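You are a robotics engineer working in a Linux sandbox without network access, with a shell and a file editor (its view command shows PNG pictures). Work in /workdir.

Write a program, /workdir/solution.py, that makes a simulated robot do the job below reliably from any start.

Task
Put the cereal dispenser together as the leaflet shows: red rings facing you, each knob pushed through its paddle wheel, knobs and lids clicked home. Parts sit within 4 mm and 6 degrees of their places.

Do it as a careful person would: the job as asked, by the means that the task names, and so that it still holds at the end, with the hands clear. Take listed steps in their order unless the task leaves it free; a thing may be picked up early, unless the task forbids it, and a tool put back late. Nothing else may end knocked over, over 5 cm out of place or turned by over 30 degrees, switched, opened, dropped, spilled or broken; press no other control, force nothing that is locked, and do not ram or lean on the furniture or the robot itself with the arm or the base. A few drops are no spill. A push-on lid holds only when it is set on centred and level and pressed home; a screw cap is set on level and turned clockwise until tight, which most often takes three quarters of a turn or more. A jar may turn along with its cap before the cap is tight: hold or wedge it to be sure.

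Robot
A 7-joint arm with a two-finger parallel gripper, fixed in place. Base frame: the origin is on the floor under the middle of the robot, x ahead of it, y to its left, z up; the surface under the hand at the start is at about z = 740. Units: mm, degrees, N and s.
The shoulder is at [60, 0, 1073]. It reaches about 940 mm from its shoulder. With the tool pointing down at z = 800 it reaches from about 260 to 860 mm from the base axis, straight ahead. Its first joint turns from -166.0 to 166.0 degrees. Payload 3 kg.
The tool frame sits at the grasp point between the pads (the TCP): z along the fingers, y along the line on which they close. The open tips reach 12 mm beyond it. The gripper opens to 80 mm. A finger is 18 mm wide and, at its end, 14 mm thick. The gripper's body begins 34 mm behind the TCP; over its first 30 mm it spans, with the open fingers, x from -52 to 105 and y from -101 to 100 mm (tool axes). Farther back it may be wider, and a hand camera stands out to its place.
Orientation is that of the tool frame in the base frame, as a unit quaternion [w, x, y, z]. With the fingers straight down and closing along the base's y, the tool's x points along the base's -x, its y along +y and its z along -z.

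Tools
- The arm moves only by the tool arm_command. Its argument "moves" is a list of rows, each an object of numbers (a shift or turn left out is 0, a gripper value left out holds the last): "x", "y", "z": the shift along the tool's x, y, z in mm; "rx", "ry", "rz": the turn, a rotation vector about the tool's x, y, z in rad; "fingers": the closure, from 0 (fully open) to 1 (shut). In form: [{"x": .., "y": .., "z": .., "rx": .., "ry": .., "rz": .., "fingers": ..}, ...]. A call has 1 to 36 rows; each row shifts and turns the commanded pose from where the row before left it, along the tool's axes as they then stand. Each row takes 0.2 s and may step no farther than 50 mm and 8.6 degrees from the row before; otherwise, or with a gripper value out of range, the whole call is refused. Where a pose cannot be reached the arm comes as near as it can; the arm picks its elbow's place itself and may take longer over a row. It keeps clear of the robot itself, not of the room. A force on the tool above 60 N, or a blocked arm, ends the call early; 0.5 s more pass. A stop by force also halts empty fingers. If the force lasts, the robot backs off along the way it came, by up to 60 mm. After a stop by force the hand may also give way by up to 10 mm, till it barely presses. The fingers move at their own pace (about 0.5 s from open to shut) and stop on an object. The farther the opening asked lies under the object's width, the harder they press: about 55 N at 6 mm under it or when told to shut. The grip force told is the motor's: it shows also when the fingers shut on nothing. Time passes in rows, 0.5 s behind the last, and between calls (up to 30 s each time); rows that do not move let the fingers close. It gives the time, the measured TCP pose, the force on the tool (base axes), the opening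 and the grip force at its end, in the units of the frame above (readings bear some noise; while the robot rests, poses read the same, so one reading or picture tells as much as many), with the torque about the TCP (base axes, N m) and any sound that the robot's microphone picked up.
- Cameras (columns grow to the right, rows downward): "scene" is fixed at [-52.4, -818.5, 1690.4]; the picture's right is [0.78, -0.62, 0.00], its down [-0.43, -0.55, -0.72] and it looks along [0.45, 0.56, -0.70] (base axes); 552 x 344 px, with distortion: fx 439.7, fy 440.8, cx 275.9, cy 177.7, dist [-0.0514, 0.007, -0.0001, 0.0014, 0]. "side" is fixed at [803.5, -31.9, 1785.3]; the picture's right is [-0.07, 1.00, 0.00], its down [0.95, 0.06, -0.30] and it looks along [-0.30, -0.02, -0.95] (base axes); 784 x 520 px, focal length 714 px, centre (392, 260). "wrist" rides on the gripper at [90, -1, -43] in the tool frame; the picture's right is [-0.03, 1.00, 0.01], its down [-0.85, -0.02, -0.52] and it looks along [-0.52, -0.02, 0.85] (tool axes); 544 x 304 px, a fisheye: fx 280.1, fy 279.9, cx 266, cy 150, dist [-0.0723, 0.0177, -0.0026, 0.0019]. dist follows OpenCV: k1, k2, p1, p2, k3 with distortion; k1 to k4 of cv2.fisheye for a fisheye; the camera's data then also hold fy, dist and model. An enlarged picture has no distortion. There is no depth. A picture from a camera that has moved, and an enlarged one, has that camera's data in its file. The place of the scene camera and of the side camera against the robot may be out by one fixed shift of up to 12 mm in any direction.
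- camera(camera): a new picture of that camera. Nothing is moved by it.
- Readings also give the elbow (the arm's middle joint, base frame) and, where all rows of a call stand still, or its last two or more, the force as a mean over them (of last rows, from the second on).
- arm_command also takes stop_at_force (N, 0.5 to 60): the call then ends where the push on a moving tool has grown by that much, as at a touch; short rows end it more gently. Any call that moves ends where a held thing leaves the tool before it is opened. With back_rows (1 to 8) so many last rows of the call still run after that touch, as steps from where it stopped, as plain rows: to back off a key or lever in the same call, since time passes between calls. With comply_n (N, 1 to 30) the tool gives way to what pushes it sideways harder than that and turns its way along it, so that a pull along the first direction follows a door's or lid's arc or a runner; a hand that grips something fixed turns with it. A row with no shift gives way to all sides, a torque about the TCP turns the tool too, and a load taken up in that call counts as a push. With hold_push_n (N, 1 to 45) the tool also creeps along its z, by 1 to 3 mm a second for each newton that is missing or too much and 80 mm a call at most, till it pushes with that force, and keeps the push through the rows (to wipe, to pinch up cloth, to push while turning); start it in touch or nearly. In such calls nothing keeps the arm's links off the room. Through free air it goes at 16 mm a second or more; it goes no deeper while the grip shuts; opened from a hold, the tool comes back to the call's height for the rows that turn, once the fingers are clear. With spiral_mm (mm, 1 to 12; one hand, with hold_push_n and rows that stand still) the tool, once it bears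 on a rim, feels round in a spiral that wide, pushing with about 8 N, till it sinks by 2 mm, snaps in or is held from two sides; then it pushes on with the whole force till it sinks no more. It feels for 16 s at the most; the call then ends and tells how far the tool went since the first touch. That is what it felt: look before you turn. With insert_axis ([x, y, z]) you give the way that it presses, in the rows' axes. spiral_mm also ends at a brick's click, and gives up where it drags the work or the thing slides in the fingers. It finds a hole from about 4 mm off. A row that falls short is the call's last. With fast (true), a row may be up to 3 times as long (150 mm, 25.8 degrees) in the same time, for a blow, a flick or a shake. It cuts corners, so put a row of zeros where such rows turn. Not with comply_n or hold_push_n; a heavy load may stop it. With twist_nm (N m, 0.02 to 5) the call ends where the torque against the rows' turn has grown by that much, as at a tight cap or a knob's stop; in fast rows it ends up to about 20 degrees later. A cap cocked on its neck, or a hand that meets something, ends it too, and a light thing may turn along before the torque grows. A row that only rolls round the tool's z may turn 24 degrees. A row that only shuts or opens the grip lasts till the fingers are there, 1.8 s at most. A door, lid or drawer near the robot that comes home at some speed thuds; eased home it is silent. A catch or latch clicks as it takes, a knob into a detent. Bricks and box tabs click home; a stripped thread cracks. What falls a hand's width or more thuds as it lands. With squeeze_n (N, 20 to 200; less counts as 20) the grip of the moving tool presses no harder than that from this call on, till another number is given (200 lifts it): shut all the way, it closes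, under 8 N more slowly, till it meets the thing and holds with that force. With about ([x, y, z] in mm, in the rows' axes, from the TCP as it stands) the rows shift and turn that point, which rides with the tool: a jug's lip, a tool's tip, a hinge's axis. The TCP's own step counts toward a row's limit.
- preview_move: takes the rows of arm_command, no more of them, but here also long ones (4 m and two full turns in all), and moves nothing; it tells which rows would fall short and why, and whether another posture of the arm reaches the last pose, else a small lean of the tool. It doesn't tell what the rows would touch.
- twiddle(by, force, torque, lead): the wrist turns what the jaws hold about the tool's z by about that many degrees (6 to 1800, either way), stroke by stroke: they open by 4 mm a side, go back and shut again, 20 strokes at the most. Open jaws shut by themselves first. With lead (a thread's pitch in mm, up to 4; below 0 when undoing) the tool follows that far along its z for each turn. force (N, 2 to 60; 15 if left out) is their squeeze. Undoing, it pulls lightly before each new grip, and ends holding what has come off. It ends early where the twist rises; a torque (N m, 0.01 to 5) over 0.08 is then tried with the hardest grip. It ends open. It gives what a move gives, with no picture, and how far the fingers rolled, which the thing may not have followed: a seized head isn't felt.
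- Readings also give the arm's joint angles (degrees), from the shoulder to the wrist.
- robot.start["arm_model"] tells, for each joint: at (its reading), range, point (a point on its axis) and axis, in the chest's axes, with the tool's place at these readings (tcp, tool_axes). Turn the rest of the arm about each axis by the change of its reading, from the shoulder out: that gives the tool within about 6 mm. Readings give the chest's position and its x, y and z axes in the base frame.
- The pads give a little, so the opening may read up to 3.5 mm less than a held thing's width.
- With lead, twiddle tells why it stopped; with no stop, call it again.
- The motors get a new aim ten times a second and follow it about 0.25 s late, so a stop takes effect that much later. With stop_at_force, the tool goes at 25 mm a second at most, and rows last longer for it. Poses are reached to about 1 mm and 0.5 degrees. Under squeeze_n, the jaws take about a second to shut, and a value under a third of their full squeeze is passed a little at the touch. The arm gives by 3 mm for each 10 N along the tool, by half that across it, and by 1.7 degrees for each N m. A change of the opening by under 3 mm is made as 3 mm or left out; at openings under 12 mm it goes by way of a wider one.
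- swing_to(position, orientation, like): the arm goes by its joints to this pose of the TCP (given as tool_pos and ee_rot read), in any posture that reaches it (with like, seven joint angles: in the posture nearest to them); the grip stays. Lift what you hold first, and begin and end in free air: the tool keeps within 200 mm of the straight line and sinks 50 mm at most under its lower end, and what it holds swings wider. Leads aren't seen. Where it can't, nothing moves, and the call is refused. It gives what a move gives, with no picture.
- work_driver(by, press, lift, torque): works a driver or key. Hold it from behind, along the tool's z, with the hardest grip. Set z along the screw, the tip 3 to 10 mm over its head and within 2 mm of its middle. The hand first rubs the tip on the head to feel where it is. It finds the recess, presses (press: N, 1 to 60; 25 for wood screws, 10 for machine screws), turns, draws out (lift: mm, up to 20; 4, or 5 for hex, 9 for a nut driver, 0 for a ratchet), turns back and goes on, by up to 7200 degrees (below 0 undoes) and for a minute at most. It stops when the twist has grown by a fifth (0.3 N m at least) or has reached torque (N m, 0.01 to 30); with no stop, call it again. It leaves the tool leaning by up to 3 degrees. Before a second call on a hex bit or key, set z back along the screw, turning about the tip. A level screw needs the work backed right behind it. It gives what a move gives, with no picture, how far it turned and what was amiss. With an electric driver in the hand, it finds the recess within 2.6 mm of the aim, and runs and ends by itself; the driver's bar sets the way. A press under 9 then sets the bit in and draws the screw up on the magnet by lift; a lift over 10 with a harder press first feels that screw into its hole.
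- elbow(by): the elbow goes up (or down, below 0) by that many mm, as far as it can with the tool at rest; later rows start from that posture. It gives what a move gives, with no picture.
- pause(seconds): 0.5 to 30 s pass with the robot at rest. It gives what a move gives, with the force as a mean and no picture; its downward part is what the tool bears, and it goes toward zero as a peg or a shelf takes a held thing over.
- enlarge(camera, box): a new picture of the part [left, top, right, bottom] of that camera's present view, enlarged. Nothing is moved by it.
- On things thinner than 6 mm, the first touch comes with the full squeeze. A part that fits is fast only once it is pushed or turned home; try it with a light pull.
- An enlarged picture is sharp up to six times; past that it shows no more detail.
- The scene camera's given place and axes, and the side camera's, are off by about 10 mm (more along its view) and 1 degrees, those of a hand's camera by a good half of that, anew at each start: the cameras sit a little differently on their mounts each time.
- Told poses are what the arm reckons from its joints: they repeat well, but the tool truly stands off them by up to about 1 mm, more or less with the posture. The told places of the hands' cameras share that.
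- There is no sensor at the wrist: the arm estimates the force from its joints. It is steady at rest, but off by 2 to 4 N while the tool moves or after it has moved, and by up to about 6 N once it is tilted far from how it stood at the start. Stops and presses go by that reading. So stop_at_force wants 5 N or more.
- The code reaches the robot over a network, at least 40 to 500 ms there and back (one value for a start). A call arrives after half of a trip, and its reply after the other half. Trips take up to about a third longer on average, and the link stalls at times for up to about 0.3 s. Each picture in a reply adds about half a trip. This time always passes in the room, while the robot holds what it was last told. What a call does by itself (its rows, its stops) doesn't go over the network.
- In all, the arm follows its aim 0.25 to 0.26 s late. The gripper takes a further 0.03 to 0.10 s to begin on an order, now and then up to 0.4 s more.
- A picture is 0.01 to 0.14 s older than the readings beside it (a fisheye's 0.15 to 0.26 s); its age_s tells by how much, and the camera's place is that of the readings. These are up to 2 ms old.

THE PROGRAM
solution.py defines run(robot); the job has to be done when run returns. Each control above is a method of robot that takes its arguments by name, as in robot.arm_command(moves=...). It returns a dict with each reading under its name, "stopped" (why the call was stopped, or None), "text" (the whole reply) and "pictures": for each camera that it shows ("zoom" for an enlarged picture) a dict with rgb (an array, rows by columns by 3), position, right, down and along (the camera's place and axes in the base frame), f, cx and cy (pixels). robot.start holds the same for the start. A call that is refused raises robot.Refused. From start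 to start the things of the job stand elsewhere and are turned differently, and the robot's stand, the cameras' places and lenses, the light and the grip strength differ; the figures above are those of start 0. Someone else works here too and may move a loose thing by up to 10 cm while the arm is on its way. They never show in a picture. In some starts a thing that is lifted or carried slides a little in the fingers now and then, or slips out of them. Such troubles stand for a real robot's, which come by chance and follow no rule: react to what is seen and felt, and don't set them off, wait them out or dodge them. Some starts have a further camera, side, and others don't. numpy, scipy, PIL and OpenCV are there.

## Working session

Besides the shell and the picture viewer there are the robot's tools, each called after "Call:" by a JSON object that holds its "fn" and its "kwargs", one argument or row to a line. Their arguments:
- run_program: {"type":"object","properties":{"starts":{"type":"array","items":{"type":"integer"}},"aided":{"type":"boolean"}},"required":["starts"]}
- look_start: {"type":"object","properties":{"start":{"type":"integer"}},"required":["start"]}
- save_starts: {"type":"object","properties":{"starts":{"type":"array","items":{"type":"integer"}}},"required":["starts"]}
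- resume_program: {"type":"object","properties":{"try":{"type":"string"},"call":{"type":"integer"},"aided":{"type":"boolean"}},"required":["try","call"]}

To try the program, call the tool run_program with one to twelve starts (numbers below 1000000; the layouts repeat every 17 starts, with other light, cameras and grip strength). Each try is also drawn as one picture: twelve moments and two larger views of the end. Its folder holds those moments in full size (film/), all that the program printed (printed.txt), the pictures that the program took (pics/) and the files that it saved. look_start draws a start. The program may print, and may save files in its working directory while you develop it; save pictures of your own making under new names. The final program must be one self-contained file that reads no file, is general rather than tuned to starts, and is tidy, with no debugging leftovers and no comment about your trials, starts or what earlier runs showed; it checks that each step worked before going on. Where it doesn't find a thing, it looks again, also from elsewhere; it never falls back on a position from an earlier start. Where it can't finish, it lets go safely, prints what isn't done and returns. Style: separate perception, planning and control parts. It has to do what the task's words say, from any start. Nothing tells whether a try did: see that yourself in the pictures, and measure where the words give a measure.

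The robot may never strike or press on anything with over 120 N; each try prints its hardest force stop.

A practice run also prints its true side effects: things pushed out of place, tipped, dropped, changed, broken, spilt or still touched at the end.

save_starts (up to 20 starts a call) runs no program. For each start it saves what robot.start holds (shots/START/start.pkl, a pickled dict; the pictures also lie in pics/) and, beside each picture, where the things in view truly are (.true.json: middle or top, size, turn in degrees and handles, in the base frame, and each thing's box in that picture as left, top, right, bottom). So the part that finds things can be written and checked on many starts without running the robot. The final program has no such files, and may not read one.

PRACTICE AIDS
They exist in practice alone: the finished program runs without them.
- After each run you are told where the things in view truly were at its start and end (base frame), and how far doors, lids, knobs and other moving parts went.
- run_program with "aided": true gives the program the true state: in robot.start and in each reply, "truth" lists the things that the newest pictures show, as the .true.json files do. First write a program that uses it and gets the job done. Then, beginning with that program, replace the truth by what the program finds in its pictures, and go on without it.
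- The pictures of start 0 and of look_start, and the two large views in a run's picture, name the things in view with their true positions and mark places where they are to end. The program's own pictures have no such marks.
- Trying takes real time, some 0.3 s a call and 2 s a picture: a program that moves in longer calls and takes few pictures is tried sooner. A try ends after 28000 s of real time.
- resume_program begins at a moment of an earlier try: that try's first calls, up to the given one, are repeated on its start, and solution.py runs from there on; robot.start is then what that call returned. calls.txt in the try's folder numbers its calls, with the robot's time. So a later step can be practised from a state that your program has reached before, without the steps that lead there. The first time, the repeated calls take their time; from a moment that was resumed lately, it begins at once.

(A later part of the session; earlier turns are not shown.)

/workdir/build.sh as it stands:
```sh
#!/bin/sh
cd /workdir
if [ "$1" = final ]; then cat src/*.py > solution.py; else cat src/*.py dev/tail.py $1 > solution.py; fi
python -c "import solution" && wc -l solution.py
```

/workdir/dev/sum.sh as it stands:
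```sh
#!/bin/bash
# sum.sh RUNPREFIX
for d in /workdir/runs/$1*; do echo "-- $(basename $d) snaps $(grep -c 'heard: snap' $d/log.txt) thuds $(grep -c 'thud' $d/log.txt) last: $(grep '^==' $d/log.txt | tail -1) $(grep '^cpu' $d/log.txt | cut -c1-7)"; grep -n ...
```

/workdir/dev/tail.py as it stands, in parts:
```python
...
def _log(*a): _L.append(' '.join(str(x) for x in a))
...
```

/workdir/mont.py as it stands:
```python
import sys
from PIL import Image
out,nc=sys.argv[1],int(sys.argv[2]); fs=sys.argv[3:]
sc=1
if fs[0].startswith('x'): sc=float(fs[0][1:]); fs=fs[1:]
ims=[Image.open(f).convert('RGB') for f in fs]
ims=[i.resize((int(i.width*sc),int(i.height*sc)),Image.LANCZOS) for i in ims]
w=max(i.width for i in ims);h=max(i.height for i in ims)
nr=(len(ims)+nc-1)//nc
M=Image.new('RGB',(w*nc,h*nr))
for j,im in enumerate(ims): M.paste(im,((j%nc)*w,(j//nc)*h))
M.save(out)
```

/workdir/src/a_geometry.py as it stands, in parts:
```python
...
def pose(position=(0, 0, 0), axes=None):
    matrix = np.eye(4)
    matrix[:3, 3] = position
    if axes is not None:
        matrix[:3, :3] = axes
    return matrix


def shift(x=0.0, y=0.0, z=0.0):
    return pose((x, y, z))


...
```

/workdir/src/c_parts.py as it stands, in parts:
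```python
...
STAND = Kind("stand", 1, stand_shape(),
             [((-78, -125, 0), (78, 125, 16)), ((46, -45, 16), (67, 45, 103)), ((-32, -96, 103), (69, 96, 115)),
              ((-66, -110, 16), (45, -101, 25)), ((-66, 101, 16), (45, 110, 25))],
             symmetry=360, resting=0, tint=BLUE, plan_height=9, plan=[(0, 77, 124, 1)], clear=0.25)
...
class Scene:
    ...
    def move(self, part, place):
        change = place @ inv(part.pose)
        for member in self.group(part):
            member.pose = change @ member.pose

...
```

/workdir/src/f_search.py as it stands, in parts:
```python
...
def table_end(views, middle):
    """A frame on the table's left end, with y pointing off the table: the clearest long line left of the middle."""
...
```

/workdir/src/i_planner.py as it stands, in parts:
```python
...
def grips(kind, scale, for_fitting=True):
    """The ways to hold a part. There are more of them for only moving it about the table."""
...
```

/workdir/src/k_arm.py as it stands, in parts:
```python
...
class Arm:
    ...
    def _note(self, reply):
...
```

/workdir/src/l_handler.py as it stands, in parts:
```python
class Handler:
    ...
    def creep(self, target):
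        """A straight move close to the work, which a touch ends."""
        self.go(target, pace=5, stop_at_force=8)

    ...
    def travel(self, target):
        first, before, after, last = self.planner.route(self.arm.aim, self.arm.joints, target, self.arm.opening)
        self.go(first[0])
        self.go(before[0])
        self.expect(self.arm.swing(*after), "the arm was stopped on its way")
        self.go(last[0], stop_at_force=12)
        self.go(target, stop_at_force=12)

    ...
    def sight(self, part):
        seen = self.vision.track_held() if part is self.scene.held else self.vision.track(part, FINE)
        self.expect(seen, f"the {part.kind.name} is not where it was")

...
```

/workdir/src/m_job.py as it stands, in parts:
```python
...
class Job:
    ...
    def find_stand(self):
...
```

Call:
{"fn": "run_program", "kwargs": {
  "starts": [1,2,3,4,8,15]
}}

```text
start 1: the program ran to its end; ended at 596 s after 448 calls; force stops 0; side effects: none; picture: runs/021_start1/film.png
truly, at the start (base frame, mm): dispenser stand middle [699.0, 112.0, 799.0], turned -76.0 degrees; crumb tray middle [506.0, 79.0, 753.0], turned -94.0 degrees; chute middle [515.0, 244.0, 773.0], turned -113.0 degrees; paddle wheel middle [549.0, 393.0, 773.0], turned 86.0 degrees; clear hopper middle [896.0, 205.0, 808.0], turned -143.0 degrees; chute middle [463.0, 412.0, 773.0], turned -105.0 degrees; paddle wheel middle [545.0, 318.0, 773.0], turned 86.0 degrees; clear hopper middle [682.0, 434.0, 808.0], turned 83.0 degrees; wing knob middle [448.0, -68.0, 752.0], turned -92.0 degrees; square lid middle [689.0, -116.0, 761.0], turned 150.0 degrees; wing knob middle [512.0, -130.0, 752.0], turned -99.0 degrees; square lid middle [577.0, -239.0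, 761.0], turned -171.0 degrees; wheel rest middle [547.0, 355.0, 751.0], turned -94.0 degrees
truly, at the end (base frame, mm): dispenser stand middle [700.0, 112.0, 799.0], turned -76.0 degrees; crumb tray middle [691.0, 109.0, 768.0], turned -76.0 degrees; chute middle [715.0, 61.0, 862.0], turned -76.0 degrees; paddle wheel middle [691.0, 164.0, 877.0], turned 103.0 degrees; clear hopper middle [690.0, 163.0, 947.0], turned -167.0 degrees; chute middle [691.0, 163.0, 862.0], turned -77.0 degrees; paddle wheel middle [716.0, 62.0, 877.0], turned -76.0 degrees; clear hopper middle [715.0, 62.0, 947.0], turned 104.0 degrees; wing knob middle [674.0, 159.0, 878.0], turned -77.0 degrees; square lid middle [690.0, 163.0, 1018.0], turned -167.0 degrees; wing knob middle [698.0, 57.0, 878.0], turned -76.0 degrees; square lid middle [715.0, 62.0, 1018.0], turned -76.0 degrees; leaflet middle [898.0, -204.0, 878.0], turned -95.0 degrees

start 2: the program ran to its end; ended at 990 s after 554 calls; force stops 0; side effects: none; picture: runs/021_start2/film.png
truly, at the start (base frame, mm): dispenser stand middle [522.0, 242.0, 798.0], turned -83.0 degrees; crumb tray middle [356.0, 185.0, 746.0], turned -75.0 degrees; chute middle [314.0, 401.0, 768.0], turned -46.0 degrees; paddle wheel middle [410.0, 512.0, 768.0], turned 104.0 degrees; clear hopper middle [528.0, 498.0, 808.0], turned -2.0 degrees; chute middle [272.0, 537.0, 768.0], turned -119.0 degrees; paddle wheel middle [430.0, 429.0, 768.0], turned 104.0 degrees; clear hopper middle [555.0, 626.0, 808.0], turned 8.0 degrees; wing knob middle [412.0, 38.0, 744.0], turned -35.0 degrees; square lid middle [569.0, 31.0, 754.0], turned -91.0 degrees; wing knob middle [409.0, -62.0, 744.0], turned -85.0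 degrees; square lid middle [524.0, -145.0, 754.0], turned -113.0 degrees; wheel rest middle [420.0, 471.0, 743.0], turned -76.0 degrees
truly, at the end (base frame, mm): dispenser stand middle [523.0, 242.0, 798.0], turned -83.0 degrees; crumb tray middle [511.0, 241.0, 763.0], turned -83.0 degrees; chute middle [533.0, 182.0, 870.0], turned -82.0 degrees; paddle wheel middle [518.0, 302.0, 888.0], turned 97.0 degrees; clear hopper middle [533.0, 181.0, 967.0], turned 8.0 degrees; chute middle [518.0, 302.0, 870.0], turned -83.0 degrees; paddle wheel middle [534.0, 182.0, 888.0], turned 98.0 degrees; clear hopper middle [519.0, 302.0, 967.0], turned -83.0 degrees; wing knob middle [514.0, 180.0, 888.0], turned -82.0 degrees; square lid middle [533.0, 181.0, 1049.0], turned 98.0 degrees; wing knob middle [499.0, 300.0, 888.0], turned -83.0 degrees; square lid middle [519.0, 302.0, 1049.0], turned -82.0 degrees; leaflet middle [815.0, 174.0, 876.0], turned -75.0 degrees

start 3: the program ran to its end; ended at 502 s after 379 calls; force stops 0; side effects: none; picture: runs/021_start3/film.png
truly, at the start (base frame, mm): dispenser stand middle [745.0, -10.0, 800.0], turned 76.0 degrees; crumb tray middle [574.0, 90.0, 751.0], turned -83.0 degrees; chute middle [508.0, 280.0, 773.0], turned -85.0 degrees; paddle wheel middle [680.0, 363.0, 773.0], turned 103.0 degrees; clear hopper middle [884.0, 381.0, 810.0], turned 92.0 degrees; chute middle [587.0, 455.0, 773.0], turned -113.0 degrees; paddle wheel middle [698.0, 285.0, 773.0], turned 103.0 degrees; clear hopper middle [754.0, 470.0, 810.0], turned 110.0 degrees; wing knob middle [540.0, -87.0, 750.0], turned -105.0 degrees; square lid middle [718.0, -282.0, 759.0], turned 37.0 degrees; wing knob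 middle [554.0, -171.0, 750.0], turned -109.0 degrees; square lid middle [448.0, -233.0, 759.0], turned 172.0 degrees; wheel rest middle [689.0, 324.0, 749.0], turned -77.0 degrees
truly, at the end (base frame, mm): dispenser stand middle [750.0, -11.0, 800.0], turned -103.0 degrees; crumb tray middle [740.0, -8.0, 768.0], turned -103.0 degrees; chute middle [740.0, -67.0, 869.0], turned -103.0 degrees; paddle wheel middle [767.0, 44.0, 905.0], turned 77.0 degrees; clear hopper middle [884.0, 381.0, 810.0], turned 92.0 degrees; chute middle [765.0, 43.0, 869.0], turned -103.0 degrees; paddle wheel middle [739.0, -66.0, 885.0], turned 77.0 degrees; clear hopper middle [754.0, 470.0, 810.0], turned 110.0 degrees; wing knob middle [540.0, -87.0, 750.0], turned -105.0 degrees; square lid middle [718.0, -282.0, 759.0], turned 37.0 degrees; wing knob middle [554.0, -171.0, 750.0], turned -109.0 degrees; square lid middle [448.0, -233.0, 759.0], turned 172.0 degrees; wheel rest middle [689.0, 324.0, 749.0], turned -77.0 degrees

start 4: the program ran to its end; ended at 699 s after 436 calls; force stops 0; side effects: none; picture: runs/021_start4/film.png
truly, at the start (base frame, mm): dispenser stand middle [694.0, 72.0, 804.0], turned -75.0 degrees; crumb tray middle [513.0, 31.0, 757.0], turned -62.0 degrees; chute middle [426.0, 266.0, 778.0], turned -79.0 degrees; paddle wheel middle [567.0, 344.0, 778.0], turned 82.0 degrees; clear hopper middle [834.0, 345.0, 814.0], turned 40.0 degrees; chute middle [560.0, 453.0, 778.0], turned -36.0 degrees; paddle wheel middle [561.0, 267.0, 778.0], turned 82.0 degrees; clear hopper middle [697.0, 453.0, 814.0], turned -154.0 degrees; wing knob middle [489.0, -129.0, 756.0], turned -72.0 degrees; square lid middle [759.0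, -235.0, 765.0], turned -62.0 degrees; wing knob middle [545.0, -262.0, 756.0], turned -95.0 degrees; square lid middle [602.0, -171.0, 765.0], turned -105.0 degrees; thumb nut middle [598.0, -368.0, 757.0], turned -106.0 degrees; thumb nut middle [532.0, -409.0, 757.0], turned -89.0 degrees
truly, at the end (base frame, mm): dispenser stand middle [697.0, 73.0, 804.0], turned -75.0 degrees; crumb tray middle [687.0, 72.0, 773.0], turned -75.0 degrees; chute middle [714.0, 20.0, 871.0], turned -75.0 degrees; paddle wheel middle [715.0, 20.0, 887.0], turned -75.0 degrees; clear hopper middle [685.0, 126.0, 959.0], turned 15.0 degrees; chute middle [686.0, 127.0, 871.0], turned -75.0 degrees; paddle wheel middle [687.0, 127.0, 887.0], turned -75.0 degrees; clear hopper middle [715.0, 20.0, 959.0], turned -165.0 degrees; wing knob middle [669.0, 122.0, 887.0], turned -75.0 degrees; square lid middle [715.0, 20.0, 1034.0], turned 16.0 degrees; wing knob middle [697.0, 16.0, 887.0], turned -75.0 degrees; square lid middle [685.0, 126.0, 1034.0], turned -75.0 degrees; leaflet middle [949.0, -64.0, 882.0], turned -84.0 degrees

start 8: the program ran to its end; ended at 826 s after 449 calls; force stops 0; side effects: none; picture: runs/021_start8/film.png
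truly, at the start (base frame, mm): dispenser stand middle [564.0, 233.0, 793.0], turned -81.0 degrees; crumb tray middle [381.0, 252.0, 741.0], turned -86.0 degrees; chute middle [273.0, 449.0, 764.0], turned -77.0 degrees; paddle wheel middle [395.0, 522.0, 764.0], turned 97.0 degrees; clear hopper middle [759.0, 535.0, 804.0], turned -175.0 degrees; chute middle [336.0, 637.0, 764.0], turned -81.0 degrees; paddle wheel middle [405.0, 437.0, 764.0], turned 97.0 degrees; clear hopper middle [526.0, 621.0, 804.0], turned -4.0 degrees; wing knob middle [403.0, 80.0, 740.0], turned -41.0 degrees; square lid middle [670.0, 3.0, 750.0], turned 98.0 degrees; wing knob middle [477.0, 11.0, 740.0], turned -63.0 degrees; square lid middle [532.0, -50.0, 750.0], turned -133.0 degrees; long roller middle [631.0, -227.0, 758.0], turned 98.0 degrees; thumb nut middle [429.0, -189.0, 741.0], turned -23.0 degrees; short roller middle [703.0, -202.0, 758.0], turned -75.0 degrees; flaker brush middle [682.0, -280.0, 792.0], turned -77.0 degrees
truly, at the end (base frame, mm): dispenser stand middle [565.0, 233.0, 793.0], turned -80.0 degrees; crumb tray middle [555.0, 230.0, 759.0], turned -80.0 degrees; chute middle [579.0, 174.0, 865.0], turned -80.0 degrees; paddle wheel middle [580.0, 174.0, 883.0], turned 100.0 degrees; clear hopper middle [558.0, 293.0, 962.0], turned 100.0 degrees; chute middle [559.0, 293.0, 865.0], turned -80.0 degrees; paddle wheel middle [560.0, 293.0, 883.0], turned 100.0 degrees; clear hopper middle [580.0, 173.0, 962.0], turned -80.0 degrees; wing knob middle [540.0, 290.0, 883.0], turned -80.0 degrees; square lid middle [580.0, 173.0, 1044.0], turned -171.0 degrees; wing knob middle [560.0, 171.0, 883.0], turned -80.0 degrees; square lid middle [558.0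, 293.0, 1044.0], turned -80.0 degrees; leaflet middle [864.0, 103.0, 873.0], turned -77.0 degrees

start 15: the program ran to its end; ended at 1400 s after 866 calls; force stops 0; side effects: none; picture: runs/021_start15/film.png
truly, at the start (base frame, mm): dispenser stand middle [521.0, 123.0, 803.0], turned 99.0 degrees; crumb tray middle [364.0, 135.0, 758.0], turned -85.0 degrees; chute middle [352.0, 370.0, 778.0], turned -66.0 degrees; paddle wheel middle [452.0, 414.0, 778.0], turned -101.0 degrees; clear hopper middle [559.0, 398.0, 812.0], turned -69.0 degrees; chute middle [343.0, 496.0, 778.0], turned -54.0 degrees; paddle wheel middle [437.0, 341.0, 778.0], turned 75.0 degrees; clear hopper middle [501.0, 535.0, 812.0], turned 89.0 degrees; wing knob middle [340.0, -6.0, 757.0], turned -71.0 degrees; square lid middle [545.0, -144.0, 765.0], turned -49.0 degrees; wing knob middle [393.0, -105.0, 757.0], turned -108.0 degrees; square lid middle [387.0, -227.0, 765.0], turned -130.0 degrees; thumb nut middle [438.0, -318.0, 758.0], turned -45.0 degrees; long roller middle [527.0, -362.0, 775.0], turned 125.0 degrees; leaflet middle [799.0, -68.0, 891.0], turned -88.0 degrees; thumb nut middle [390.0, -356.0, 758.0], turned -55.0 degrees
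truly, at the end (base frame, mm): dispenser stand middle [522.0, 122.0, 803.0], turned -82.0 degrees; crumb tray middle [512.0, 121.0, 773.0], turned 98.0 degrees; chute middle [532.0, 71.0, 866.0], turned -82.0 degrees; paddle wheel middle [518.0, 174.0, 882.0], turned -81.0 degrees; clear hopper middle [360.0, 190.0, 812.0], turned -87.0 degrees; chute middle [517.0, 174.0, 866.0], turned -82.0 degrees; paddle wheel middle [532.0, 71.0, 882.0], turned -82.0 degrees; clear hopper middle [501.0, 535.0, 812.0], turned 89.0 degrees; wing knob middle [334.0, -7.0, 757.0], turned -70.0 degrees; square lid middle [545.0, -144.0, 765.0], turned -49.0 degrees; wing knob middle [501.0, 172.0, 882.0], turned -82.0 degrees; square lid middle [387.0, -227.0, 765.0], turned -130.0 degrees; thumb nut middle [438.0, -318.0, 758.0], turned -45.0 degrees; thumb nut middle [390.0, -356.0, 758.0], turned -55.0 degrees; long roller middle [527.0, -362.0, 775.0], turned 125.0 degrees; axle keeper middle [335.0, -416.0, 766.0], turned -39.0 degrees
```

```bash
cd /workdir && dev/sum.sh 021
```

```text
-- 021_start1 snaps 4 thuds 1 last: == lid -1 cpu 46.
298:travel/check_hold the lid slipped out of the fingers
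-- 021_start15 snaps 1 thuds 0 last: == wing knob -1 cpu 108
127:rise/check_hold the chute slipped out of the fingers
167:pick/sight the chute is not where it was
209:rise/check_hold the chute slipped out of the fingers
380:install/pick the fingers met something over the wing knob
412:install/pick the fingers met something over the wing knob
444:install/pick the fingers met something over the wing knob
-- 021_start2 snaps 4 thuds 0 last: == lid -1 cpu 52.
247:pick/sight the wing knob is not where it was
-- 021_start3 snaps 0 thuds 0 last: == paddle wheel 1 cpu 35.
210:install the paddle wheel is not in its place
271:find_parts not found: paddle wheel
-- 021_start4 snaps 4 thuds 0 last: == lid -1 cpu 41.
-- 021_start8 snaps 4 thuds 1 last: == lid -1 cpu 43.
297:travel/check_hold the lid slipped out of the fingers
```

```bash
cd /workdir && sed -n '292,298p' runs/021_start1/log.txt | cut -c1-170; sed -n '291,297p' runs/021_start8/log.txt | cut -c1-170; grep "lid sup" runs/021_start[18]/log.txt | sed -n '5,6p;17,18p' | cut -c1-150; echo; sed -n '186,210p' runs/021_start3/log.txt | cut -c1-170; echo; sed -n '373,380p' runs/021_start15/log.txt | cut -c1-170; grep "turn_stand\|put_down\|stand" runs/021_start3/log.txt | sed -n '4,22p' | cut -c1-150
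```

```text
  350 t467 pick/creep arm_c stop8 [689.5, -116.7, 799.6] F [-1.0, 0.4, -1.0] w 31.5 
    o80 lid sup 0.62 [-0.1  0.1 -0.2  0.   0.  -0.2] at [ 689.6 -116.2  745.7] 59.5
  353 t471 install/pick arm_c stop8 [689.3, -116.8, 771.4] F [0.1, 0.6, -0.8] w 31.5 
  354 t472 install/pick arm_c  [689.4, -116.9, 771.2] F [-0.1, 0.8, 2.9] w 20.2 
  355 t473 pick/rise arm_c  [688.9, -116.6, 815.2] F [0.0, 0.6, -1.3] w 20.2 
  356 t476 bring/travel arm_c  [689.3, -116.4, 1055.7] F [-1.4, 0.9, -1.4] w 0.0 heard: thud | stopped in row 9: the held thing left the tool; the commanded pose is now t
!! SETBACK travel/check_hold the lid slipped out of the fingers
  349 t641 pick/creep arm_c stop8 [532.8, -49.8, 791.2] F [-2.6, 0.1, 3.4] w 34.6 
    o80 lid sup 0.61 [ 0.7 -2.4 -1.   0.   0.  -0.1] at [534.5 -51.2 731.7] 46.7
  352 t647 install/pick arm_c stop8 [534.9, -50.6, 760.3] F [-2.1, -1.1, 1.0] w 34.6 
  353 t648 install/pick arm_c  [534.8, -50.6, 760.3] F [-1.9, -1.1, 1.2] w 23.7 
  354 t650 pick/rise arm_c  [534.3, -50.8, 805.2] F [-0.6, -1.2, -0.4] w 23.7 
  355 t652 bring/travel arm_c  [534.2, -51.2, 1044.3] F [-2.7, -0.5, 1.4] w 0.0 heard: thud | stopped in row 8: the held thing left the tool; the commanded pose is now t
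!! SETBACK travel/check_hold the lid slipped out of the fingers
runs/021_start1/log.txt:    o82 lid sup 0.65 [-0.5 -0.1 -0.1  0.   0.   0.3] at [ 694.5 -116.4  745.6] 66.3
runs/021_start1/log.txt:    o83 lid sup 0.50 [-0.3 -0.2  0.1  0.   0.  -0.4] at [ 577.2 -239.7  745.8] 8.9
runs/021_start8/log.txt:    o82 lid sup 0.68 [ 0.8 -0.3  0.2  0.   0.   0.1] at [670.6   2.7 732.7] 8.3
runs/021_start8/log.txt:    o83 lid sup 0.61 [-0.4 -0.5 -1.   0.   0.  -0.1] at [532.8 -47.5 731.5] 47.8

  242 t332 pick/rise arm_c  [660.1, 359.7, 819.6] F [0.8, 0.5, -1.6] w 44.2 
  243 t334 bring/travel arm_c  [660.2, 358.9, 969.4] F [-0.7, 0.1, -1.3] w 44.2 
  244 t335 bring/travel swing  [817.6, 46.4, 970.8] F [-0.4, -0.7, 0.1] w 44.2 
  245 t337 bring/travel arm_c stop12 [817.1, 48.0, 941.9] F [-1.0, 0.2, -1.2] w 44.2 
    o48 chute sup 0.79 [ 0.2 -0.  -0.3  0.   0.  -0.2] at [765.1  44.2 838.9] -13.1
    o49 paddle wheel* sup 0.90 [-0.1  0.   0.3  0.  -0.3  0.1] at [835.6  44.2 941.8] -12.8
    o50 paddle wheel* sup 0.90 [-0.1  0.   0.3 -0.  -0.5  0.1] at [835.6  44.2 941.8] -12.8
  249 t342 lower/creep arm_c stop8 [747.9, 49.0, 949.5] F [1.1, -1.8, -0.9] w 44.2 
  250 t344 hold_at/creep arm_c stop8 [748.0, 48.8, 932.6] F [-0.3, -0.7, -1.5] w 44.2 
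    o51 paddle wheel* sup 0.88 [ 0.1 -0.   0.   0.   0.   0.2] at [766.3  44.9 931.7] -13.6
    o52 paddle wheel* sup 0.88 [-0.2 -0.   0.1 -0.   0.3  0.4] at [766.5  44.8 931.5] -13.7
  253 t346 hold_at/creep arm_c stop8 [748.0, 48.8, 932.6] F [-0.6, -0.9, -1.9] w 44.2 
  254 t349 lower/set_in arm_c stop12 comp3 [748.7, 48.5, 915.7] F [-0.2, 0.2, -0.7] w 44.2 stopped in row 9: the force on the tool changed by as much as was asked; th
  255 t350 fit_wheel/release arm_c  [748.7, 48.6, 915.5] F [0.0, 0.2, -0.5] w 57.1 
  256 t351 install/rise arm_c  [749.1, 48.2, 960.5] F [-0.1, -0.4, -0.2] w 57.1 
  257 t352 install arm_c  [749.0, 47.8, 1000.1] F [0.2, 0.5, -0.4] w 57.1 
  258 t353 install arm_c  [749.0, 47.8, 1000.6] F [0.1, 0.6, 0.2] w 79.9 
    o53 paddle wheel sup 0.20 [-2.4 -0.1 -5.2  0.3 -0.4 -0.4] at [762.7  44.6 881.3] -13.5
  261 t356 look_at/travel swing  [756.7, 35.9, 1063.3] F [0.1, -1.2, -0.3] w 79.9 
    o54 paddle wheel sup 0.16 [ 1.2 -0.5  3.9  0.2 -1.3  0.4] at [766.2  43.4 890.4] -12.7
  264 t359 look_at/travel swing  [768.2, 32.6, 1063.5] F [-0.6, 0.5, -0.2] w 79.9 
    o55 paddle wheel sup 0.21 [-4.8  2.6  7.3  0.1  0.6 -0.8] at [761.   47.8 893.8] -13.9
  267 t364 look_at/travel swing  [754.0, 47.4, 1063.3] F [0.3, -1.0, 0.1] w 79.9 
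    o56 paddle wheel sup 0.18 [-3.9 -1.7 -2.9  0.  -1.1  2. ] at [761.   43.4 883.6] -11.1
!! SETBACK install the paddle wheel is not in its place

  495 t777 pick/travel swing  [392.3, -8.2, 908.2] F [-1.3, 0.9, 0.4] w 79.6 
  496 t780 pick/travel arm_c stop12 [366.7, -7.4, 848.3] F [-0.6, 1.8, 1.7] w 79.6 
    o100 wing knob sup 0.60 [0.3 2.  0.2 0.  0.  0. ] at [314.8 -14.5 758.4] 18.9
  499 t783 install/pick arm_c  [366.7, -7.5, 848.4] F [-0.5, 1.8, 1.7] w 18.0 
  500 t787 pick/creep arm_c stop8 [340.8, -4.3, 788.5] F [-1.3, 0.9, 1.3] w 18.0 
    o101 wing knob sup 0.60 [ 0.   0.2 -0.1  0.   0.  -0.1] at [314.8 -14.4 758.3] 18.8
  503 t791 install/pick arm_c stop8 [340.8, -5.6, 776.5] F [-3.2, 0.1, 4.4] w 18.4 stopped in row 6: the force on the tool changed by as much as was asked; th
!! SETBACK install/pick the fingers met something over the wing knob
  91 t111 turn_stand/pick arm_c  [401.8, -135.0, 1102.3] F [0.1, 1.0, -0.2] w 79.9 
    o13 stand sup 0.74 [-0.7  0.3  0.3  0.   0.   0.1] at [744.8  -9.5 742.9] 166.5
  95 t118 turn_stand/pick arm_c  [738.9, -7.4, 937.2] F [-0.6, -0.7, -0.7] w 79.9 
    o14 stand sup 0.74 [-0.2 -0.1  0.5  0.   0.   0. ] at [745.1  -9.4 743.3] 166.5
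  99 t125 turn_stand/pick arm_c stop8 [739.4, -7.5, 853.2] F [-0.7, 0.5, 0.5] w 79.9 
  100 t126 turn_stand/pick arm_c  [738.8, -8.0, 853.1] F [-5.3, -0.8, 1.2] w 75.6 
  102 t130 turn_stand/travel swing  [632.4, 17.7, 913.8] F [0.0, -0.3, -17.4] w 75.6 
  103 t135 turn_stand/travel swing  [644.0, 15.0, 914.0] F [0.9, 0.1, -17.7] w 75.6 
  104 t136 put_down/travel swing  [750.7, -11.8, 912.8] F [-0.6, 0.2, -15.8] w 75.6 
  105 t137 turn_stand/put_down pause  [751.3, -11.3, 913.0] F [-0.5, 0.0, -16.1] w 75.6 
    o15 stand* sup 0.62 [-0.2 -0.  -0.1  0.1 -0.  -0.1] at [745.9 -10.1 803.1] -13.3
    o16 stand* sup 0.61 [-0.3  0.2 -0.1  0.2 -0.  -0.1] at [746.  -10.1 803.1] -13.3
  107 t139 turn_stand/put_down arm_c  [751.1, -10.9, 888.4] F [0.1, 0.3, -16.5] w 75.6 
  108 t143 turn_stand/put_down arm_c stop24 [751.7, -11.0, 852.8] F [-2.6, -1.5, -7.1] w 75.6 
  109 t146 put_down/release arm_c  [750.0, -9.6, 852.2] F [0.1, 0.6, -0.5] w 79.9 
  110 t147 put_down/rise arm_c  [750.4, -10.9, 891.8] F [0.7, -0.6, -1.3] w 79.9 
  111 t148 turn_stand/find_stand_again arm_c  [750.6, -10.8, 892.0] F [0.6, -0.4, -1.5] w 79.9 
    o17 stand sup 0.57 [-0.1  0.5  0.   0.   0.  -0. ] at [744.7  -8.  743.3] -13.2
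    o20 stand sup 0.49 [ 1.8 -0.2 -0.   0.   0.   0. ] at [746.4  -8.6 743.3] -13.2
```

```bash
cd /workdir
cp -r src old/src_021; cat > dev/x_wedge.py <<'E'
def _x(self):
    self.find_stand(); sc=self.scene; arm=self.arm; h=self.handler; st=self.stand
    g=grips(STAND,sc.scale)[0]; h.grip=g
    h.travel(shift(z=85)@st.pose@g.tool); h.sight(st); h.creep(shift(z=30)@st.pose@g.tool); h.sight(st)
    T=st.pose@g.tool; _log('scale',sc.scale,'target',T[:3,3])
    arm.move(T,pace=2,stop_at_force=10)
    self.arm.robot.enlarge(camera='wrist',box=[120,170,220,270]); self.arm.robot.enlarge(camera='wrist',box=[320,170,420,270])
    if arm.pose[2,3]>T[2,3]+4:
        r=arm.robot.arm_command(moves=[{"z": 0}] * 4, hold_push_n=20, spiral_mm=2); arm._note(r); arm.aim=arm.pose.copy()
    self.arm.robot.camera(camera='wrist')
    arm.move(shift(z=40)@arm.aim,pace=3)
    h.sight(st)
Job.assemble=_x
E
./build.sh dev/x_wedge.py
```

```text
1526 solution.py
```

Call:
{"fn": "run_program", "kwargs": {
  "starts": [7,16],
  "aided": true
}}

```text
start 7: the program ran to its end; ended at 59 s after 40 calls; force stops 0; side effects: none; picture: runs/022_start7/film.png
truly, at the start (base frame, mm): dispenser stand middle [736.0, 99.0, 804.0], turned -107.0 degrees; crumb tray middle [542.0, 179.0, 753.0], turned -98.0 degrees; chute middle [546.0, 341.0, 775.0], turned -88.0 degrees; paddle wheel middle [727.0, 382.0, 775.0], turned 58.0 degrees; clear hopper middle [894.0, 298.0, 815.0], turned 8.0 degrees; chute middle [584.0, 488.0, 775.0], turned -96.0 degrees; paddle wheel middle [681.0, 310.0, 775.0], turned 58.0 degrees; clear hopper middle [798.0, 494.0, 815.0], turned 159.0 degrees; wing knob middle [517.0, -5.0, 752.0], turned -117.0 degrees; square lid middle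 [757.0, -226.0, 761.0], turned 165.0 degrees; wing knob middle [501.0, -131.0, 752.0], turned -97.0 degrees; square lid middle [634.0, -158.0, 761.0], turned -89.0 degrees
truly, at the end (base frame, mm): dispenser stand middle [736.0, 99.0, 804.0], turned -107.0 degrees; crumb tray middle [542.0, 179.0, 753.0], turned -98.0 degrees; chute middle [546.0, 341.0, 775.0], turned -88.0 degrees; paddle wheel middle [727.0, 382.0, 775.0], turned 58.0 degrees; clear hopper middle [894.0, 298.0, 815.0], turned 8.0 degrees; chute middle [584.0, 488.0, 775.0], turned -96.0 degrees; paddle wheel middle [681.0, 310.0, 775.0], turned 58.0 degrees; clear hopper middle [798.0, 494.0, 815.0], turned 159.0 degrees; wing knob middle [517.0, -5.0, 752.0], turned -117.0 degrees; square lid middle [757.0, -226.0, 761.0], turned 165.0 degrees; wing knob middle [501.0, -131.0, 752.0], turned -97.0 degrees; square lid middle [634.0, -158.0, 761.0], turned -89.0 degrees; wheel rest middle [704.0, 346.0, 750.0], turned -122.0 degrees; leaflet middle [976.0, -109.0, 885.0], turned -96.0 degrees

start 16: the program ran to its end; ended at 69 s after 41 calls; force stops 0; side effects: none; picture: runs/022_start16/film.png
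truly, at the start (base frame, mm): dispenser stand middle [563.0, -120.0, 802.0], turned -98.0 degrees; crumb tray middle [391.0, -66.0, 750.0], turned -91.0 degrees; chute middle [359.0, 114.0, 773.0], turned -103.0 degrees; paddle wheel middle [520.0, 216.0, 773.0], turned -125.0 degrees; clear hopper middle [655.0, 153.0, 813.0], turned -97.0 degrees; chute middle [380.0, 244.0, 773.0], turned -91.0 degrees; paddle wheel middle [469.0, 147.0, 773.0], turned -124.0 degrees; clear hopper middle [704.0, 285.0, 813.0], turned -23.0 degrees; wing knob middle [368.0, -232.0, 749.0], turned -102.0 degrees; square lid middle [563.0, -384.0, 758.0], turned 170.0 degrees; wing knob middle [406.0, -310.0, 749.0], turned -90.0 degrees; square lid middle [359.0, -406.0, 758.0], turned -94.0 degrees; thumb nut middle [320.0, -516.0, 749.0], turned -56.0 degrees; thumb nut middle [396.0, -518.0, 749.0], turned -121.0 degrees; long roller middle [470.0, -597.0, 768.0], turned 82.0 degrees; axle keeper middle [353.0, -632.0, 759.0], turned -130.0 degrees
truly, at the end (base frame, mm): dispenser stand middle [566.0, -118.0, 802.0], turned -99.0 degrees; crumb tray middle [391.0, -66.0, 750.0], turned -91.0 degrees; chute middle [359.0, 114.0, 773.0], turned -103.0 degrees; paddle wheel middle [520.0, 216.0, 773.0], turned -125.0 degrees; clear hopper middle [655.0, 153.0, 813.0], turned -97.0 degrees; chute middle [380.0, 244.0, 773.0], turned -91.0 degrees; paddle wheel middle [469.0, 147.0, 773.0], turned -124.0 degrees; clear hopper middle [704.0, 285.0, 813.0], turned -23.0 degrees; wing knob middle [368.0, -232.0, 749.0], turned -102.0 degrees; square lid middle [563.0, -384.0, 758.0], turned 170.0 degrees; wing knob middle [406.0, -310.0, 749.0], turned -90.0 degrees; square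 lid middle [359.0, -406.0, 758.0], turned -94.0 degrees; leaflet middle [766.0, -327.0, 874.0], turned -100.0 degrees; wheel rest middle [495.0, 181.0, 747.0], turned -126.0 degrees
```

```bash
cd /workdir && for r in runs/022*; do tail -8 $r/log.txt | cut -c1-190; done; python mont.py v/m.png 3 x0.8 $(ls runs/022_start16/pics/*.png | tail -4 | head -3)
```

```text
  31 t43 _x/creep arm_c stop8 [568.7, -120.9, 887.7] F [0.9, 0.4, 0.8] w 80.0 
    o1 stand sup 0.71 [ 0.3 -0.   0.2  0.   0.   0. ] at [ 562.3 -119.8  741.3] -8.1
scale 1.0796783963493835 target [ 568.7 -120.7  857.9]
  34 t46 _x arm_c stop10 [568.8, -121.2, 876.6] F [0.7, 2.1, -0.3] w 80.0 stopped in row 9: the force on the tool changed by as much as was asked; th
  37 t64 _x arm_c hold20 spir2 [566.6, -120.5, 876.3] F [-2.5, -1.1, 7.8] w 79.5 the tool went since the first touch: [-2.2, 0.6, -0.3]
  39 t67 _x arm_c  [566.9, -119.2, 913.6] F [0.7, 0.8, -2.0] w 80.0 
    o2 stand sup 0.71 [ 2.4  2.7 -0.4  0.   0.  -0.6] at [ 565.1 -117.5  740.9] -8.6
cpu 3.258894159
    o0 stand sup 0.67 [-0.1  0.4  0.1  0.   0.   0. ] at [735.3  99.5 744.2] -17.4
  31 t47 _x/creep arm_c stop8 [741.3, 97.4, 888.7] F [-1.6, -1.8, 0.5] w 80.1 
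    o1 stand sup 0.68 [-0.4  0.2  0.1  0.   0.   0. ] at [735.   99.7 744.4] -17.4
scale 1.0625020960802944 target [741.1  97.8 859.1]
  34 t52 _x arm_c stop10 [741.2, 97.2, 858.8] F [0.1, -2.1, 0.5] w 80.1 
  38 t57 _x arm_c  [741.1, 97.4, 899.7] F [-1.0, -1.4, -1.9] w 80.1 
    o2 stand sup 0.65 [ 0.1 -0.1 -0.2  0.   0.  -0. ] at [735.   99.6 744.2] -17.4
cpu 3.161982567
```

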